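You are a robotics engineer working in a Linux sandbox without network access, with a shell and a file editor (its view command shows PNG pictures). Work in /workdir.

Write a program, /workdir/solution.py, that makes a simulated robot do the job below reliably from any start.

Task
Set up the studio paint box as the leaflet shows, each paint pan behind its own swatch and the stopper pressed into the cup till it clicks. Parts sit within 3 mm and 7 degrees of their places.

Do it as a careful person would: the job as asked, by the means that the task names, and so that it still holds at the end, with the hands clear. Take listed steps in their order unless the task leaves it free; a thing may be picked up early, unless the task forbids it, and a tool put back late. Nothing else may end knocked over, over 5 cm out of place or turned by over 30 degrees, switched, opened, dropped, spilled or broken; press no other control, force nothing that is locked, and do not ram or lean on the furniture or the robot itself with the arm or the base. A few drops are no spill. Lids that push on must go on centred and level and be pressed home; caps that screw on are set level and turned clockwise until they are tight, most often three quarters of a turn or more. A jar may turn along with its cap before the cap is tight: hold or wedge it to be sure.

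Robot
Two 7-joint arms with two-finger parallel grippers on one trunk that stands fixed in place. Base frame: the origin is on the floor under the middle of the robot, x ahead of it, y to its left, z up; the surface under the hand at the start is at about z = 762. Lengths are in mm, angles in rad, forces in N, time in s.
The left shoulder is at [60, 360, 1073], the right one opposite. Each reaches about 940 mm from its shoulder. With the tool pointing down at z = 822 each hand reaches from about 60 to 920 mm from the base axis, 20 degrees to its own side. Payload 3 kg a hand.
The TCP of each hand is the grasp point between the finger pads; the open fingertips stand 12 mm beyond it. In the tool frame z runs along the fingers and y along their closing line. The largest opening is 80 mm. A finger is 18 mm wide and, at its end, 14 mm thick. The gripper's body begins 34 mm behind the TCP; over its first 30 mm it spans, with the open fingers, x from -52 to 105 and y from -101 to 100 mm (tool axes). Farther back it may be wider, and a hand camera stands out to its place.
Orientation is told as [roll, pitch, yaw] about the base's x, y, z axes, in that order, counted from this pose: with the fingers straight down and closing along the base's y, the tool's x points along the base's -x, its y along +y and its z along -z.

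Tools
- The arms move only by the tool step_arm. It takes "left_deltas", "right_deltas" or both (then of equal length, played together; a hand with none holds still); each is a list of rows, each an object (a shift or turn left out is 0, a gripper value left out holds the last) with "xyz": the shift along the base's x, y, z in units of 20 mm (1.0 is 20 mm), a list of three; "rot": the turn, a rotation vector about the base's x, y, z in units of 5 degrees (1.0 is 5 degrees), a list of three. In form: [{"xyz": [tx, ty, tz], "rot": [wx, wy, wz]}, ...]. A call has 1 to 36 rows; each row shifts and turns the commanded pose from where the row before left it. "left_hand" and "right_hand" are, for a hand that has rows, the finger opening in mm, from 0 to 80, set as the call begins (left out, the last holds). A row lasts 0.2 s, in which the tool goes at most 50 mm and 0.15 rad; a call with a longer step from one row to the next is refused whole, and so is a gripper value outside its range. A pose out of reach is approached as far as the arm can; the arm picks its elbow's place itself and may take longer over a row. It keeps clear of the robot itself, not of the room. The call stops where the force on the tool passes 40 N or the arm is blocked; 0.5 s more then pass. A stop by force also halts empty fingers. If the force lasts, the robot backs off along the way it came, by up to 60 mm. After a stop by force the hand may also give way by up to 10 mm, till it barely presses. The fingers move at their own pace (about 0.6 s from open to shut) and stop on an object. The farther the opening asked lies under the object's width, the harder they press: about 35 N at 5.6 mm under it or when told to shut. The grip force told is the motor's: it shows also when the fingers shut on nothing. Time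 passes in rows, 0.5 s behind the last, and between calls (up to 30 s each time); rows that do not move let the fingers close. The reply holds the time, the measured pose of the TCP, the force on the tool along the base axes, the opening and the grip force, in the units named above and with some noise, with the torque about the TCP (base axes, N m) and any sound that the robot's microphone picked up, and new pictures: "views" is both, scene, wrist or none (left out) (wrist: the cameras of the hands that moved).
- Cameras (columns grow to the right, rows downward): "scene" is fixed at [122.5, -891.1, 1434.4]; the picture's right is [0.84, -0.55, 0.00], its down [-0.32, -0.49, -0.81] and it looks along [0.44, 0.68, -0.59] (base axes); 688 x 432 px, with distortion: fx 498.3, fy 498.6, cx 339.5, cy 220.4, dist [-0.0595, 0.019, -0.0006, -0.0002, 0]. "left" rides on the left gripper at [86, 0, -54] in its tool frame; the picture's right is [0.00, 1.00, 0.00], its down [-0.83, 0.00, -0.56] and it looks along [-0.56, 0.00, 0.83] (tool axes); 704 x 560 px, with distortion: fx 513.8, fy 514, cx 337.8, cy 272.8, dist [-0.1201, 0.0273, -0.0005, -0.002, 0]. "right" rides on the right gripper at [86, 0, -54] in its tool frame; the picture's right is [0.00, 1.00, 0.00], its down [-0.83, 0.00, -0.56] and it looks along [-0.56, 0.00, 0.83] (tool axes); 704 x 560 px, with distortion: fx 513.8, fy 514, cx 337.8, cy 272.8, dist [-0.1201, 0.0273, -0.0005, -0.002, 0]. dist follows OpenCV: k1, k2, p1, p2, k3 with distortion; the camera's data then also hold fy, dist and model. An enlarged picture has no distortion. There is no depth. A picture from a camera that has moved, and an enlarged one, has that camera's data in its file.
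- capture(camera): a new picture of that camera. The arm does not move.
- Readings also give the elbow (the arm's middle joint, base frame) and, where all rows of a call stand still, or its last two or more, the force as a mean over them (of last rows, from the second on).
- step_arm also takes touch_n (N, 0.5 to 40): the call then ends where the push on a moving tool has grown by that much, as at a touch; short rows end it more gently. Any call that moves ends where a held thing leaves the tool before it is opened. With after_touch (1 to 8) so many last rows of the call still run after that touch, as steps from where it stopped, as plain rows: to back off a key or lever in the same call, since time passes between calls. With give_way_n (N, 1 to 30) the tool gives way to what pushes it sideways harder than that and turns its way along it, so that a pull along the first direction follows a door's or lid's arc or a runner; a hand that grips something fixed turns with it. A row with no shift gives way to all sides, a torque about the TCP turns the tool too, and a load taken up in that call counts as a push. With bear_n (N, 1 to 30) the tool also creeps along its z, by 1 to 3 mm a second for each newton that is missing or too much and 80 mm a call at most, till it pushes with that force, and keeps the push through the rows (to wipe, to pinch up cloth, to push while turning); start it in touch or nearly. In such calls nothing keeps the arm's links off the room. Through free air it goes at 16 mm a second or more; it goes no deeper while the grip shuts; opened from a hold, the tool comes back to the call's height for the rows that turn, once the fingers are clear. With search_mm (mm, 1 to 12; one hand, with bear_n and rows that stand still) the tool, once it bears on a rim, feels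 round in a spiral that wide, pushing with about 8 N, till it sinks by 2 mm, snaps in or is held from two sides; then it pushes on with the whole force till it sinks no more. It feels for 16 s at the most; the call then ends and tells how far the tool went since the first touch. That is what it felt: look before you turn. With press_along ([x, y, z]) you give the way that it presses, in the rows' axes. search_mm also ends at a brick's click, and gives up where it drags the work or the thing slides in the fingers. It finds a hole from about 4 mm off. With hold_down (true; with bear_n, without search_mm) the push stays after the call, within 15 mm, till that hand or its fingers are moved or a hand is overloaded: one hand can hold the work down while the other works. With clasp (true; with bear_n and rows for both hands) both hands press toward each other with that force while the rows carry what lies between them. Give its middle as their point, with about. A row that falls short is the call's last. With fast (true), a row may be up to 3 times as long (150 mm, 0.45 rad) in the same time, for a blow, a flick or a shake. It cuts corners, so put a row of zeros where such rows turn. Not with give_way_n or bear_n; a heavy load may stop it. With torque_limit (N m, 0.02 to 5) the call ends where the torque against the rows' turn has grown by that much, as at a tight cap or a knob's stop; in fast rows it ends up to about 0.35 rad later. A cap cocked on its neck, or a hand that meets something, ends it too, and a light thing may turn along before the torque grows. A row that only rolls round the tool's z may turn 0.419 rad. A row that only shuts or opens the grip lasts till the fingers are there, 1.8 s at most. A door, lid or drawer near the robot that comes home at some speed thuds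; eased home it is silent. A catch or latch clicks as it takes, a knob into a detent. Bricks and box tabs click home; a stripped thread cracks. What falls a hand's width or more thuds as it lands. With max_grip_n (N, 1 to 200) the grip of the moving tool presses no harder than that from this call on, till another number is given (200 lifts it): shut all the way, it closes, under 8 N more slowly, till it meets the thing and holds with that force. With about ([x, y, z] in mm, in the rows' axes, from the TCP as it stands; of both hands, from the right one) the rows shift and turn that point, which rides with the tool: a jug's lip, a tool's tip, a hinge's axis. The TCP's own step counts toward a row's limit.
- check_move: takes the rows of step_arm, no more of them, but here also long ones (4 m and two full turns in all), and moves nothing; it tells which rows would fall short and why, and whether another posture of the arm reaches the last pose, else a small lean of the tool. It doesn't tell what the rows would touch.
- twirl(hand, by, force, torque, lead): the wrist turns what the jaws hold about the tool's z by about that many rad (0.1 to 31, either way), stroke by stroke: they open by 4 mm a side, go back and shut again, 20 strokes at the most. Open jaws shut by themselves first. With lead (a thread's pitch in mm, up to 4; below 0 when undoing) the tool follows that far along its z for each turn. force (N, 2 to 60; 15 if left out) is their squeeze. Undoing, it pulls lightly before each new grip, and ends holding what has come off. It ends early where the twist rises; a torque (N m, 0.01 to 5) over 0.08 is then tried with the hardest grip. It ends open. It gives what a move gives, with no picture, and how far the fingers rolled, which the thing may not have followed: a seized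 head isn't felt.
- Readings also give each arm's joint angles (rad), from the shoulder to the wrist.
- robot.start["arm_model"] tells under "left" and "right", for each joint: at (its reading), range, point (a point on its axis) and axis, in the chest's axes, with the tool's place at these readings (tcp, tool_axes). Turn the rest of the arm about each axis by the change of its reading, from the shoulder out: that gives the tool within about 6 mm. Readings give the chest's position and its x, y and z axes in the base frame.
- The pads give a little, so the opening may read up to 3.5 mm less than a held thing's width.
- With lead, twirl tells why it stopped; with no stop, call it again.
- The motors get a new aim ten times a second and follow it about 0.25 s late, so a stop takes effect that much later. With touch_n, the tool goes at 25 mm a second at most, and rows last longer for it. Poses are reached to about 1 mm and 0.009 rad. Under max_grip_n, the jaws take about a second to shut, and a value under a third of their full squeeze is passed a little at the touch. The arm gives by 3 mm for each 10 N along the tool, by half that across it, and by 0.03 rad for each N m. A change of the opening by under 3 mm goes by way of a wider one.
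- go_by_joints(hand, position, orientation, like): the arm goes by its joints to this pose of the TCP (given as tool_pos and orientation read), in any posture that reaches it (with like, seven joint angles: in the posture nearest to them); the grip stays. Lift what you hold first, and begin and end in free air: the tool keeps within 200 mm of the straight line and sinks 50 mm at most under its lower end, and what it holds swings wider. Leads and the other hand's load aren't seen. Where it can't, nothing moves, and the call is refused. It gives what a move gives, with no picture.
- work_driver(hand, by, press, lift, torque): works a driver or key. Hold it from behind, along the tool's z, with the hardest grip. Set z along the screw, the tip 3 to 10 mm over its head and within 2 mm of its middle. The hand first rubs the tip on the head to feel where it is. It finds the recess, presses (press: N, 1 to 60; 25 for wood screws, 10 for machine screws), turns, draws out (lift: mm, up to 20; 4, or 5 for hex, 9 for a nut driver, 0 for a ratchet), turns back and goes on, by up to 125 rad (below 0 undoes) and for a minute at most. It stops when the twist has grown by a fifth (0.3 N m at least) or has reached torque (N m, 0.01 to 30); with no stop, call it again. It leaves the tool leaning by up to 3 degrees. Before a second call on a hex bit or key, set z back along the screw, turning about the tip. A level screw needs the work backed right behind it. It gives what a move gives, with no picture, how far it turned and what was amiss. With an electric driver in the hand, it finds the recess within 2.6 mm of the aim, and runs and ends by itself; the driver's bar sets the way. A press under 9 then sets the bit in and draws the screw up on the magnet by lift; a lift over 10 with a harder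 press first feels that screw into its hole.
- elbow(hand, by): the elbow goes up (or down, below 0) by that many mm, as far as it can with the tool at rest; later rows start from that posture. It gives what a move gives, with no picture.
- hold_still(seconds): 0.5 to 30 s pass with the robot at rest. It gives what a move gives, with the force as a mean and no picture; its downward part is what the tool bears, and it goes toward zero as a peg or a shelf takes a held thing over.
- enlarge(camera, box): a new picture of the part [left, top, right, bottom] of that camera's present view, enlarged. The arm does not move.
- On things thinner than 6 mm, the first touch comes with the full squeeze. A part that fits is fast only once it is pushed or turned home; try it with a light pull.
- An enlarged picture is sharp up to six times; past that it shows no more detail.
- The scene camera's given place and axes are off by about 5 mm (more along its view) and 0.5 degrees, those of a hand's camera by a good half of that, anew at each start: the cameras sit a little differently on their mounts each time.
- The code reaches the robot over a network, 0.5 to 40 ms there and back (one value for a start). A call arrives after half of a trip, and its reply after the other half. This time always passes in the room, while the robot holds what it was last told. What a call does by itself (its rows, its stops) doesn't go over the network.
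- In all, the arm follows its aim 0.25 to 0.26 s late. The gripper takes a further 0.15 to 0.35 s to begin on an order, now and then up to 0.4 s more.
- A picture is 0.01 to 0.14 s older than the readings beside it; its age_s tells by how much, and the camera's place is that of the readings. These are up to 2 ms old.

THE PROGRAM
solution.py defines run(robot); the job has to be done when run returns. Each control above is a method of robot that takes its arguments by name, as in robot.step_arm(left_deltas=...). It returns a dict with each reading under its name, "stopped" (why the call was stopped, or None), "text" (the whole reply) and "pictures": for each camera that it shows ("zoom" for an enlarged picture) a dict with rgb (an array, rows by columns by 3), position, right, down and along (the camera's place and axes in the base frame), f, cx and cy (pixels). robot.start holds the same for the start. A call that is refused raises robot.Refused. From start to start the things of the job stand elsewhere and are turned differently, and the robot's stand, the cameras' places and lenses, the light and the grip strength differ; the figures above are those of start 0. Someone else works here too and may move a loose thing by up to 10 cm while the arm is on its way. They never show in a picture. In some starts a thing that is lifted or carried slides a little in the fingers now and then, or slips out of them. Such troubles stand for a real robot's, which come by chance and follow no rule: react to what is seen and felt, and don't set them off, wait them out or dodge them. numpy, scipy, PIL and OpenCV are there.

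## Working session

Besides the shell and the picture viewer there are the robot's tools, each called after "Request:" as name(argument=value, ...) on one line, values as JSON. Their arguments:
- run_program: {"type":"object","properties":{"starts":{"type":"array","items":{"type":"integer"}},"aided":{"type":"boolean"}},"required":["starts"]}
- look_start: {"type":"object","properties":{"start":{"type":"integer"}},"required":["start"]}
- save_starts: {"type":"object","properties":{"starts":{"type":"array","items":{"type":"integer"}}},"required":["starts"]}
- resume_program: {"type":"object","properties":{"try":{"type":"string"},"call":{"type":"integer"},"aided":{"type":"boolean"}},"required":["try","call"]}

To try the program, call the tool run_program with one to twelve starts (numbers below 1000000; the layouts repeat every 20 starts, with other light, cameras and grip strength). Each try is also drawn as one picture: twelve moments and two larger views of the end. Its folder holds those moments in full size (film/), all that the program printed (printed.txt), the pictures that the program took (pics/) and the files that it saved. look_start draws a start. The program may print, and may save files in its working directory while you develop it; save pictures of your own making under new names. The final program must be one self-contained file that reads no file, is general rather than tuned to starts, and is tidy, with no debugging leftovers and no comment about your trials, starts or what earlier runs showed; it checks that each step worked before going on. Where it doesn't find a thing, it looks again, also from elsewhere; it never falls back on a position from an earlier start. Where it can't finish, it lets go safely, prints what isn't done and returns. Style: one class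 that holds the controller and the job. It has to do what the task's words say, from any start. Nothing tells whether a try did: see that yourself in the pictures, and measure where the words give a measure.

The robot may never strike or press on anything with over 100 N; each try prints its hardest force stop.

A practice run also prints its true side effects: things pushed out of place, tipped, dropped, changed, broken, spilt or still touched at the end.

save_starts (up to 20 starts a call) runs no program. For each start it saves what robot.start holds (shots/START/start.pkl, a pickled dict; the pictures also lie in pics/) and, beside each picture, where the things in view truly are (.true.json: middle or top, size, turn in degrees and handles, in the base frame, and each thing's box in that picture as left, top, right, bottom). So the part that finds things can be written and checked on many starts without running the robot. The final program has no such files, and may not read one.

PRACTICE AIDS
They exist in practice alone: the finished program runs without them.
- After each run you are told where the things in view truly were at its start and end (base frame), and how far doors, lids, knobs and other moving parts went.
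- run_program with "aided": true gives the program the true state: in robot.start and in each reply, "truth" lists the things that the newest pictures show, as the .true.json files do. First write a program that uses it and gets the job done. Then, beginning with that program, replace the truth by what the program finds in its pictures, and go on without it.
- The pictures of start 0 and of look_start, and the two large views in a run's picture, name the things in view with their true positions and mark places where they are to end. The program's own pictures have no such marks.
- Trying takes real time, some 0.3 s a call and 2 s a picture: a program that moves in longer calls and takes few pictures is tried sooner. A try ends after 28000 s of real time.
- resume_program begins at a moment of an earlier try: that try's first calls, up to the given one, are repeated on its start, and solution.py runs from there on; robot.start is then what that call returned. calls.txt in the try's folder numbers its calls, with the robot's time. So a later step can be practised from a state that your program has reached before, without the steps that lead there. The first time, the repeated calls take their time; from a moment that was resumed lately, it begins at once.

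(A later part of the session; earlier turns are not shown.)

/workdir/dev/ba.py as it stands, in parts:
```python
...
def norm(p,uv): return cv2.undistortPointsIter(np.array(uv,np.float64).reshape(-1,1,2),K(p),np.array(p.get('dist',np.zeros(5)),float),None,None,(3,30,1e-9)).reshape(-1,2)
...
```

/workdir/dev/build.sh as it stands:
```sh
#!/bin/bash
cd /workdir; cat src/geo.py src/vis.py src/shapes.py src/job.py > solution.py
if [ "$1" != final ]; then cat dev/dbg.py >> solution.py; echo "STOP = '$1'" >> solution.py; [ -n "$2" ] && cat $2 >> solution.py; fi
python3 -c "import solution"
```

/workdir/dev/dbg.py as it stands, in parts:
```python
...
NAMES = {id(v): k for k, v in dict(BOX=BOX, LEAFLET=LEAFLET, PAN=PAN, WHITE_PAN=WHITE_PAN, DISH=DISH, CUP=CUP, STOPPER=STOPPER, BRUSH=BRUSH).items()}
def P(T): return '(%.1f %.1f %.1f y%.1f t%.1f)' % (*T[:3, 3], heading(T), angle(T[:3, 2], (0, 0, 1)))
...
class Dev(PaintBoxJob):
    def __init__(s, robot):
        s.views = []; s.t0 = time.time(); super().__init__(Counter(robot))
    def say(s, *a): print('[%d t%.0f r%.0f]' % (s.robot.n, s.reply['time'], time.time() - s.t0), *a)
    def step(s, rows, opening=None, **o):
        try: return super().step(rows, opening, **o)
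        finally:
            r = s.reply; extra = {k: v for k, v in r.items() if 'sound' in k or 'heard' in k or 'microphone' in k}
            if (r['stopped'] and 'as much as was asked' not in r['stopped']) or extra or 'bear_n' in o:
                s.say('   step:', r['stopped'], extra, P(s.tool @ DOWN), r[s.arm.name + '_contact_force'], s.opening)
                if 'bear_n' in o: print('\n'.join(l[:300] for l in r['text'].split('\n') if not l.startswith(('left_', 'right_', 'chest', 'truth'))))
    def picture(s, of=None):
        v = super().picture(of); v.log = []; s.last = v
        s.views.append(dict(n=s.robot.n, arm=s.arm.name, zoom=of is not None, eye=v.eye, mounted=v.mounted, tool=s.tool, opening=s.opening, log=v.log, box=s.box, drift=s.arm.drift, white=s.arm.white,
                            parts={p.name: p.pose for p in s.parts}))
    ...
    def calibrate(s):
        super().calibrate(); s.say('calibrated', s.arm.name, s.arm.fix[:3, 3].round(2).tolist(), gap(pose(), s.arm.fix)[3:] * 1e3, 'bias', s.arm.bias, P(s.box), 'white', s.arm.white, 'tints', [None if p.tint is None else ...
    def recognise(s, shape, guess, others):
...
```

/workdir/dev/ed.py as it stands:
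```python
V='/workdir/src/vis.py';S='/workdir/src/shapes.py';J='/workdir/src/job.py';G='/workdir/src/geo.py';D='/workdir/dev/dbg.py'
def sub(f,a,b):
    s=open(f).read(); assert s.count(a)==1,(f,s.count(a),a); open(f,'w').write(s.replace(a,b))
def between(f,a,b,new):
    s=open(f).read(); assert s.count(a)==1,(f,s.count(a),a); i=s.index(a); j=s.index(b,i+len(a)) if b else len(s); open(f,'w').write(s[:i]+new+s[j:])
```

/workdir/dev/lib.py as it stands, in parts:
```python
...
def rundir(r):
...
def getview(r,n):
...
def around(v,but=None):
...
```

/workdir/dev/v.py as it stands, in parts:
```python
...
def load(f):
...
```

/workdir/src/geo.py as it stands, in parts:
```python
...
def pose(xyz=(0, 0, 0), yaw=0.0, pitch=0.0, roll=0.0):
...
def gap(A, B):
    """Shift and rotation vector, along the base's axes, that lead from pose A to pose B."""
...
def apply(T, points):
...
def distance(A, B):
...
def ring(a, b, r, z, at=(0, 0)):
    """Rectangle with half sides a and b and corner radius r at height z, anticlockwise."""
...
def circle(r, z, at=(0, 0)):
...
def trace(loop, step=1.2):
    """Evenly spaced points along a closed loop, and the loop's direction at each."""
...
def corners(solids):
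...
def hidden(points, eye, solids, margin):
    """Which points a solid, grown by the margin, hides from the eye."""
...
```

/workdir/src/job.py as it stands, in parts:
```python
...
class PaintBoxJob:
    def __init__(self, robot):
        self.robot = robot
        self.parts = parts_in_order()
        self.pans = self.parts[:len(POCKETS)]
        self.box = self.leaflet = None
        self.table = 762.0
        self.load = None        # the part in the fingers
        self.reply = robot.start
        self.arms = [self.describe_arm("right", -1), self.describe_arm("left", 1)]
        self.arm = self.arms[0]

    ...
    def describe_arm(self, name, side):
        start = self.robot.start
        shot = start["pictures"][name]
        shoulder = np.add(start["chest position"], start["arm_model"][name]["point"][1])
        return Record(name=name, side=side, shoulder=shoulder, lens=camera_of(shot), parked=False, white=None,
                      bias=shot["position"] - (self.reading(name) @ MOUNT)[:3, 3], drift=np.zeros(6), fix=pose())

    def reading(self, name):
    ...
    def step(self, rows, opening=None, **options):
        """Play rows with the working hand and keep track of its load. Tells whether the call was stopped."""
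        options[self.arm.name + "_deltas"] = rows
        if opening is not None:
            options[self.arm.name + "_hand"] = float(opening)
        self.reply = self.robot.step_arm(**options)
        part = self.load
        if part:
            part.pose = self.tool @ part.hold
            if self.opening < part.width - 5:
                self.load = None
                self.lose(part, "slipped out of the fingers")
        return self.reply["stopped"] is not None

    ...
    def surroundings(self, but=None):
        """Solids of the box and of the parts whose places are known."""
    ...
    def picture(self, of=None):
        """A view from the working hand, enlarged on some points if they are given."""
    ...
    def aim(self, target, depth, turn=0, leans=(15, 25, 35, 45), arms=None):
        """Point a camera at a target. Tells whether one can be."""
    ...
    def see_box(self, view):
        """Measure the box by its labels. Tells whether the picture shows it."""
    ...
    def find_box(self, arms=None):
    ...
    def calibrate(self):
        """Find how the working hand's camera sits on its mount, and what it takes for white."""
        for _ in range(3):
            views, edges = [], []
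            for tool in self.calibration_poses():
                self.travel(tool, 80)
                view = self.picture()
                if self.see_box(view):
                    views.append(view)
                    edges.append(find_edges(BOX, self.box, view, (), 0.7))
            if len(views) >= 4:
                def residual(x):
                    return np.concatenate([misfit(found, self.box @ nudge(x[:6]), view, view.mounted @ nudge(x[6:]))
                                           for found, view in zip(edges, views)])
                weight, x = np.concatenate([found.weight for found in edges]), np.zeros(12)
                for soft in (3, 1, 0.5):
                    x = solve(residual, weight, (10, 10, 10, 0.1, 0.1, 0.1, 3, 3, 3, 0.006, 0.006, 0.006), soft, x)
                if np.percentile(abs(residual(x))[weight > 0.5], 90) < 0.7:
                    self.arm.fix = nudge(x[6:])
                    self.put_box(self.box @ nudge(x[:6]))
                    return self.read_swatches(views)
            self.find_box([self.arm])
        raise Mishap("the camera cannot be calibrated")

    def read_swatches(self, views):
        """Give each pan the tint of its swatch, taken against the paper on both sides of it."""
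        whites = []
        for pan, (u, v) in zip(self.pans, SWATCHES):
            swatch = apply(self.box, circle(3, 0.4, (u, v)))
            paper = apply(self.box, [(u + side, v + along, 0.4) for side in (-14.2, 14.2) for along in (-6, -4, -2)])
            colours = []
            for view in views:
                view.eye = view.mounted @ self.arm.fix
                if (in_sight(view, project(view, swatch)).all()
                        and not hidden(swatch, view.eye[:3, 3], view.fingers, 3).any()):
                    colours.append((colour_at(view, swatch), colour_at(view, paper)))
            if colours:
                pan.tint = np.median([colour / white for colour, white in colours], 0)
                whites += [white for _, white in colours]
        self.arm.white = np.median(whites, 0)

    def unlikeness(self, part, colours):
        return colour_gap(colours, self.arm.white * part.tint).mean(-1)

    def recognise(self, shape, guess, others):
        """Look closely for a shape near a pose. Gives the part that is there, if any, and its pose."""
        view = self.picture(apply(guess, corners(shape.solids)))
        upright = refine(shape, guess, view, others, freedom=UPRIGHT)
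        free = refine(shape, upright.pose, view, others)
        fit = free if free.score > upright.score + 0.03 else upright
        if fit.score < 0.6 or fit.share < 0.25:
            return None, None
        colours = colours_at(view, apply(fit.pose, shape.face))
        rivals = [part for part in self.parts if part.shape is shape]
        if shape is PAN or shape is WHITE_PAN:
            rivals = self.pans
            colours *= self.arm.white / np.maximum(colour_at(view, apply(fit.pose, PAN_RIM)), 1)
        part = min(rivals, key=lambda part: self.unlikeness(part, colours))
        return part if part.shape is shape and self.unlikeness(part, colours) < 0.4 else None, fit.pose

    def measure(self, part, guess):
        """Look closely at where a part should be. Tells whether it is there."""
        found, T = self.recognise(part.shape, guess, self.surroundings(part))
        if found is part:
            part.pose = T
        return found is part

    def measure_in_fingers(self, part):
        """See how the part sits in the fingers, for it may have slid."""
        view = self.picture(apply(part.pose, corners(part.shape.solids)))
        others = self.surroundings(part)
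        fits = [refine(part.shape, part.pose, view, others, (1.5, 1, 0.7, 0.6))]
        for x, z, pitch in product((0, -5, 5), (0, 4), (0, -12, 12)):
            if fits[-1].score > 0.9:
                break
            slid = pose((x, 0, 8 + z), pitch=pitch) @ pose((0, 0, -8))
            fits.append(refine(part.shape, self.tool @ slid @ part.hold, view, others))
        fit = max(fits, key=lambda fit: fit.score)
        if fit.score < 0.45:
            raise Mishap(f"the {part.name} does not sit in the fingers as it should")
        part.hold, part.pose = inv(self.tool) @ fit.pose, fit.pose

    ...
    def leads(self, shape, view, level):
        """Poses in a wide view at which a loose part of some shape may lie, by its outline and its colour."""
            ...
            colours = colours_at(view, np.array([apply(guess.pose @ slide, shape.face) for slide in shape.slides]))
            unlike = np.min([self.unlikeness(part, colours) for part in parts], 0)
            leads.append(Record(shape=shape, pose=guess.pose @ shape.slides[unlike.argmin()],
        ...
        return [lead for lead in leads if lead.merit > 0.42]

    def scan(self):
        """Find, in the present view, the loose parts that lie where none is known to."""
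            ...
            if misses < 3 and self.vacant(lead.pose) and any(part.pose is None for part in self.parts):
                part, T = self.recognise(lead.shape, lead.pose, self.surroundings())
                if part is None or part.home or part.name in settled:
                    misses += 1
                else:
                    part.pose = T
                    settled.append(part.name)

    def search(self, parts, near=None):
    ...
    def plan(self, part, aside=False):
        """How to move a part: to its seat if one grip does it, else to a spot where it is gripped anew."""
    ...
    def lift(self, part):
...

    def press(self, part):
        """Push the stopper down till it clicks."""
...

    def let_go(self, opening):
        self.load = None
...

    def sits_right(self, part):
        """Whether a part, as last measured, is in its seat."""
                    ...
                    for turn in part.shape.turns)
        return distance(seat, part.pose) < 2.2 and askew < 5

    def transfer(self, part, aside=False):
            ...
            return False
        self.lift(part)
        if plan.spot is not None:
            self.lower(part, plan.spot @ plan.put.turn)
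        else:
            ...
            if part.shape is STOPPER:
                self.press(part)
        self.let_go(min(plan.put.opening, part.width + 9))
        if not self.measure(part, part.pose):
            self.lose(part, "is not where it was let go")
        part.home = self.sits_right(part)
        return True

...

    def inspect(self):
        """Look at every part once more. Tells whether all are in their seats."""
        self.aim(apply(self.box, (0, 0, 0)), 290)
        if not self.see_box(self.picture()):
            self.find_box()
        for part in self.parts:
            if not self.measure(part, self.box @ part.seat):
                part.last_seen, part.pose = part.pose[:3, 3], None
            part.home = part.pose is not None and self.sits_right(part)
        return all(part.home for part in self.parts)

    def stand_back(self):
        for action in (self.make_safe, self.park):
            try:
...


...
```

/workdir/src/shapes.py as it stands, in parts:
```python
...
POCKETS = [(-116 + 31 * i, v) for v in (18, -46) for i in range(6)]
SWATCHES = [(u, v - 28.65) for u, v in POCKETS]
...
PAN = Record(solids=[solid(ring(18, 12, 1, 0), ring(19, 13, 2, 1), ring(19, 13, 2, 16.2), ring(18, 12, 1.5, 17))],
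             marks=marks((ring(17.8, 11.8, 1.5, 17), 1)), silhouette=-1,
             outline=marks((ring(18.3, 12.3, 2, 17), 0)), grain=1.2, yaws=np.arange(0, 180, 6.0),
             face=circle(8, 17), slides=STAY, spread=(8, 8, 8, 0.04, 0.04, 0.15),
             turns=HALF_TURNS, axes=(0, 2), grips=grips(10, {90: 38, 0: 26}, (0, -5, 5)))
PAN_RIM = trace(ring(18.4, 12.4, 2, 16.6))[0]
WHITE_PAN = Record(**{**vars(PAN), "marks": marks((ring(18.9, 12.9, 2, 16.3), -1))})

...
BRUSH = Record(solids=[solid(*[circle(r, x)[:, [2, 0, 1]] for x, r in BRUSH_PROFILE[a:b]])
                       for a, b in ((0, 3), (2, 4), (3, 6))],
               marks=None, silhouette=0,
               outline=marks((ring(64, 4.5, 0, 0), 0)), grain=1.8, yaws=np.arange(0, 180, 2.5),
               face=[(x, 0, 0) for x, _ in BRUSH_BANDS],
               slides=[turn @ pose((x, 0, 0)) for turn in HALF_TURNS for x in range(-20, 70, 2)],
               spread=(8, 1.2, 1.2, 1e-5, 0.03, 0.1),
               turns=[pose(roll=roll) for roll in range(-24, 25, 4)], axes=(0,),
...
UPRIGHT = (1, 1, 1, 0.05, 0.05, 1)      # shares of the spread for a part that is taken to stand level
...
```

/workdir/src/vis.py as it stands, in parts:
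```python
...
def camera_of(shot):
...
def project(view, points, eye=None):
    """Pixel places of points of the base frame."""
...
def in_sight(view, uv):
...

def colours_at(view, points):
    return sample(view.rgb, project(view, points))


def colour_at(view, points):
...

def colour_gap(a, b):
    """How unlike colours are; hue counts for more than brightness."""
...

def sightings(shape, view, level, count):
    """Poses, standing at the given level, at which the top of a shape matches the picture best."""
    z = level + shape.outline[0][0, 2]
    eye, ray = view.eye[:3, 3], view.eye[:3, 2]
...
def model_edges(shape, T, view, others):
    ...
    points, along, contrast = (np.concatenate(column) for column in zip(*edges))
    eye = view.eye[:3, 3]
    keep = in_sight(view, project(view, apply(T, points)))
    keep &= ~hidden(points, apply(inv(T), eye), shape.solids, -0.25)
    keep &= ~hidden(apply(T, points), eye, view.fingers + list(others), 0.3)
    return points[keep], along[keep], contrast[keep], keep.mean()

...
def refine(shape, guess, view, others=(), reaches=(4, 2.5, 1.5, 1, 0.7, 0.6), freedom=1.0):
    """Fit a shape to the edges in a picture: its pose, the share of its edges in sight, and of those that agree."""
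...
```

```bash
cd /workdir/dev; python3 - <<'E'
from ed import *
sub(S,"spread=(8, 1.2, 1.2, 1e-5, 0.03, 0.1)","spread=(8, 4, 4, 1e-5, 0.03, 0.1)")
sub(S,"PAN_RIM = trace(ring(18.4, 12.4, 2, 16.6))[0]\n","PAN_RIM = trace(ring(18.4, 12.4, 2, 16.6), 3)[0]\nPAN_PAINT = PAN_RIM * (0.83, 0.75, 1)\n")
between(V,"def colour_gap(","\n\ndef sightings",'''def colour_gap(a, b, brightness=0.3):
    """How unlike colours are in hue and, with some weight, in brightness."""
    a, b = a + 4, b + 4
    top_a, top_b = a.max(-1, keepdims=True), b.max(-1, keepdims=True)
    return np.hypot(norm(a / top_a - b / top_b, axis=-1), brightness * np.log(top_a / top_b)[..., 0])
''')
sub(V,'''def colours_at(view, points):''','''def visible(view, points, others=()):
    return in_sight(view, project(view, points)) & ~hidden(points, view.eye[:3, 3], view.fingers + list(others), 0.3)


def colours_at(view, points):''')
sub(V,'''    eye = view.eye[:3, 3]
    keep = in_sight(view, project(view, apply(T, points)))
    keep &= ~hidden(points, apply(inv(T), eye), shape.solids, -0.25)
    keep &= ~hidden(apply(T, points), eye, view.fingers + list(others), 0.3)
''','''    keep = visible(view, apply(T, points), others)
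    keep &= ~hidden(points, apply(inv(T), view.eye[:3, 3]), shape.solids, -0.25)
''')
sub(J,"lens=camera_of(shot), parked=False, white=None,\n","lens=camera_of(shot), parked=False, white=None,\n                      tints={part.name: part.tint for part in self.parts},\n")
between(J,"                    return self.read_swatches(views)","            self.find_box([self.arm])",'''                    if self.read_swatches(views):
                        return
''')
between(J,"    def read_swatches(","    def measure(",'''    def read_swatches(self, views):
        """Give each pan the tint of its swatch, taken against the paper on both sides. Tells whether all show."""
        whites = []
        for view in views:
            view.eye = view.mounted @ self.arm.fix
        for pan, (u, v) in zip(self.pans, SWATCHES):
            swatch = apply(self.box, circle(3, 0.4, (u, v)))
            paper = apply(self.box, [(u + side, v + along, 0.4) for side in (-14.2, 14.2) for along in (-6, -4, -2)])
            colours = [(colour_at(view, swatch), colour_at(view, paper)) for view in views
                       if visible(view, np.vstack([swatch, paper])).all()]
            if not colours:
                return False
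            self.arm.tints[pan.name] = np.median([colour / white for colour, white in colours], 0)
            whites += [white for _, white in colours]
        self.arm.white = np.median(whites, 0)
        return True

    def unlikeness(self, part, colours, brightness=0.3):
        return colour_gap(colours, self.arm.white * self.arm.tints[part.name], brightness)

    def name_by_colour(self, shape, T, view, others):
        """The part of some shape whose colour shows at a pose, if any. Paint is taken against the pan's white rim."""
        if shape is PAN or shape is WHITE_PAN:
            paint, rim = apply(T, PAN_PAINT), apply(T, PAN_RIM)
            shown = visible(view, paint, others) & visible(view, rim, others)
            colours = self.arm.white * colours_at(view, paint) / np.maximum(colours_at(view, rim), 1)
            gaps = [(self.unlikeness(pan, np.median(colours[shown], 0), 0.6), pan) for pan in self.pans if shown.any()]
        else:
            face = apply(T, shape.face)
            shown = visible(view, face, others)
            gaps = [(self.unlikeness(part, colours_at(view, face))[shown].mean(), part)
                    for part in self.parts if part.shape is shape and shown.any()]
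        unlike, part = min(gaps, key=lambda pair: pair[0], default=(np.inf, None))
        return part if unlike < 0.4 and part.shape is shape else None

    def recognise(self, shape, guess, others):
        """Look closely for a shape near a pose. Gives the fit, with the part that is there, if any."""
        view = self.picture(apply(guess, corners(shape.solids)))
        upright = refine(shape, guess, view, others, freedom=UPRIGHT)
        free = refine(shape, upright.pose, view, others)
        fit = free if free.score > upright.score + 0.03 else upright
        fit.part = self.name_by_colour(shape, fit.pose, view, others) if fit.score > 0.6 and fit.share > 0.25 else None
        fit.view = view
        return fit

''')
sub(J,'''        found, T = self.recognise(part.shape, guess, self.surroundings(part))
        if found is part:
            part.pose = T
        return found is part
''','''        fit = self.recognise(part.shape, guess, self.surroundings(part))
        if fit.part is part:
            part.pose = fit.pose
        return fit.part is part
''')
sub(J,"np.min([self.unlikeness(part, colours) for part in parts], 0)","np.min([self.unlikeness(part, colours).mean(-1) for part in parts], 0)")
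sub(J,'''                part, T = self.recognise(lead.shape, lead.pose, self.surroundings())
                if part is None or part.home or part.name in settled:
                    misses += 1
                else:
                    part.pose = T
                    settled.append(part.name)
''','''                fit = self.recognise(lead.shape, lead.pose, self.surroundings())
                if self.convinces(fit) and fit.part.name not in settled:
                    fit.part.pose = fit.pose
                    settled.append(fit.part.name)
                else:
                    misses += 1
''')
sub(J,'''    def scan(self):''','''    def convinces(self, fit):
        """Whether a fit is good enough to take a part as found. Other brushes on the desk have longer handles."""
        if fit.part is None or fit.part.home or fit.score < 0.68 or fit.share < 0.45:
            return False
        butt = apply(fit.pose, [(-84, 0, 0), (-94, 0, 0)])
        return fit.part.shape is not BRUSH or (fit.score > 0.75 and visible(fit.view, butt).all()
                                               and colour_gap(*colours_at(fit.view, butt)) > 0.2)

    def scan(self):''')
sub(J,"        self.load = None        # the part in the fingers\n","        self.load = None        # the part in the fingers\n        self.sounds = \"\"\n")
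sub(J,"        part = self.load\n        if part:\n            part.pose = self.tool @ part.hold\n","        self.sounds += self.reply.get(\"heard\") or \"\"\n        part = self.load\n        if part:\n            part.pose = self.tool @ part.hold\n")
between(J,"    def press(","    def let_go(",'''    def press(self):
        """Push the stopper home. Tells whether it has clicked."""
        for force in (15, 30):
            self.step([{"xyz": [0, 0, 0]}] * (force // 2), bear_n=force)
            if "snap" in self.sounds or "click" in self.sounds:
                return True
        return False

''')
sub(J,"        return distance(seat, part.pose) < 2.2 and askew < 5","        off = gap(seat, part.pose)\n        return norm(off[:2]) < 2.2 and abs(off[2]) < 3 and askew < 5")
sub(J,'''        self.lift(part)
        if plan.spot is not None:''','''        self.lift(part)
        self.sounds, fast = "", True
        if plan.spot is not None:''')
sub(J,"                self.press(part)\n","                fast = self.press()\n")
sub(J,"        part.home = self.sits_right(part)\n        return True","        part.home = fast and self.sits_right(part)\n        return True")
between(J,"    def inspect(","    def stand_back(",'''    def inspect(self):
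        """Look at every part once more; the cup is told by the stopper in it. Tells whether all are in their seats."""
        if not (self.aim(apply(self.box, (0, 20, 0)), 320) and self.see_box(self.picture())):
            self.find_box()
        for part in self.parts[::-1]:
            if part is self.cup and self.stopper.home:
                continue
            if not self.measure(part, self.box @ part.seat):
                part.last_seen, part.pose = part.pose[:3, 3], None
            part.home = part.pose is not None and self.sits_right(part)
        return all(part.home for part in self.parts)

''')
sub(J,"        self.pans = self.parts[:len(POCKETS)]\n","        *self.pans, _, self.cup, self.stopper, _ = self.parts\n")
between(D,"    def recognise(","    def measure_in_fingers(",'''    def unlikeness(s, part, colours, brightness=0.3):
        u = super().unlikeness(part, colours, brightness); s.ul.append((round(float(np.mean(u)), 2), part.name.split()[0])); return u
    def recognise(s, shape, guess, others):
        s.ul = []; f = super().recognise(shape, guess, others); v = s.last
        s.say('  see', NAMES[id(shape)], f.part and f.part.name, P(f.pose), 's%.2f/%.2f v%.2f' % (v.log[0][3], v.log[1][3], v.log[0][4]), gap(guess, f.pose)[:3], sorted(s.ul)[:2]); return f
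''')
sub(D,"s.views = []; s.t0","s.ul = []; s.views = []; s.t0")
sub(D,"[None if p.tint is None else (p.tint * 100).astype(int).tolist() for p in s.pans]","[(s.arm.tints[p.name] * 100).astype(int).tolist() for p in s.pans]")
sub(D,'''                if 'bear_n' in o: print('\\n'.join(l[:300] for l in r['text'].split('\\n') if not l.startswith(('left_', 'right_', 'chest', 'truth'))))\n''',"")
sub(D,"s.say('   step:', r['stopped'],","s.say('   step:', (r['stopped'] or '')[:70],")
E
cat > t20.py <<'E'
from lib import *
import re
class R:
    start=pickle.load(open('/workdir/shots/0/start.pkl','rb'))
for r in ('7.0','7.1'):
    job=PaintBoxJob(R); txt=open(rundir(r)+'/printed.txt').read()
    for arm,tints in zip(job.arms,re.findall(r'tints (.*)',txt)):
        for p,t in zip(job.pans,eval(tints)): arm.tints[p.name]=np.array(t)/100
    res={}
    for m in re.finditer(r'\[(\d+) t\S+ r\S+\]   see \S*PAN (\S+) pan',txt):
        v=getview(r,int(m[1])); job.arm=job.arms[v.m['arm']=='left']; job.arm.white=v.m['white']; L=[]
        def ul(p,c,b=.3): u=PaintBoxJob.unlikeness(job,p,c,b); L.append((round(float(u),2),p.name)); return u
        job.unlikeness=ul
        p=job.name_by_colour(PAN,v.m['log'][0][2],v,around(v,m[2]+' pan')); L.sort()
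        res.setdefault(m[2],[]).append((L[0][0],L[1][0]) if L[0][1].startswith(m[2]) else L[:2])
    for k,x in res.items(): print(r,k,x)
E
python3 t20.py; ./build.sh none
```

```text
7.0 white [(0.05, 0.43), (0.08, 0.44), (0.06, 0.42), (0.06, 0.43)]
7.0 pink [(0.04, 0.37), (0.05, 0.39), (0.04, 0.37), (0.05, 0.38)]
7.0 teal [(0.03, 0.61), (0.09, 0.6), (0.04, 0.58), (0.09, 0.56)]
7.0 orange [(0.05, 0.32), (0.05, 0.31), (0.02, 0.31), (0.06, 0.31)]
7.0 red [(0.03, 0.33), (0.04, 0.31), (0.0, 0.31), (0.07, 0.28)]
7.0 blue [(0.13, 0.41), (0.03, 0.46), (0.16, 0.38), (0.06, 0.45)]
7.0 beige [(0.04, 0.31), (0.03, 0.29), (0.03, 0.29), (0.03, 0.33)]
7.0 black [(0.33, 0.73), (0.13, 0.76), (0.19, 0.73), (0.15, 0.73)]
7.0 yellow [(0.04, 0.28), (0.04, 0.28), (0.09, 0.29), (0.02, 0.28), (0.04, 0.3), (0.06, 0.28)]
7.0 purple [(0.04, 0.47), (0.13, 0.45), (0.11, 0.47), (0.07, 0.46)]
7.0 green [(0.04, 0.6), (0.09, 0.51), (0.02, 0.57), (0.1, 0.51)]
7.0 brown [(0.08, 0.31), (0.07, 0.33), (0.07, 0.35), (0.07, 0.31)]
7.1 white [(0.05, 0.46), (0.04, 0.45), (0.04, 0.43), (0.03, 0.45)]
7.1 teal [(0.04, 0.64), (0.03, 0.61), (0.02, 0.62), (0.09, 0.58)]
7.1 beige [(0.01, 0.37), (0.05, 0.32), (0.01, 0.35), (0.02, 0.36)]
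7.1 orange [(0.06, 0.33), (0.03, 0.32), (0.03, 0.33), (0.05, 0.32)]
7.1 red [(0.03, 0.32), (0.05, 0.3), (0.06, 0.3), (0.07, 0.3)]
7.1 blue [(0.16, 0.36), (0.05, 0.43), (0.13, 0.38), (0.06, 0.42)]
7.1 pink [(0.05, 0.38), (0.06, 0.41), (0.03, 0.37), (0.03, 0.39)]
7.1 black [(0.28, 0.76), (0.07, 0.79), (0.12, 0.76), (0.15, 0.76)]
7.1 yellow [(0.04, 0.31), (0.05, 0.29), (0.06, 0.29), (0.05, 0.3)]
7.1 purple [(0.06, 0.45), (0.18, 0.43), (0.06, 0.48), (0.15, 0.44), (0.11, 0.44), (0.06, 0.46)]
7.1 green [(0.02, 0.6), (0.1, 0.51), (0.02, 0.59), (0.09, 0.51)]
7.1 brown [(0.1, 0.31), (0.08, 0.33), (0.03, 0.36), (0.08, 0.32)]
```

```bash
cd /workdir/dev; python3 - <<'E'
from ed import *
sub(J,"return part if unlike < 0.4 and part.shape is shape else None","return part if unlike < 0.5 and part.shape is shape else None")
E
./build.sh none; (for i in $(seq 1 60); do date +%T; free -m | sed -n 2p; ps -eo pcpu,rss,cmd --sort=-pcpu | head -4 | cut -c1-120; sleep 60; done > /tmp/mon.txt 2>&1 &)
```

```text
(no output)
```

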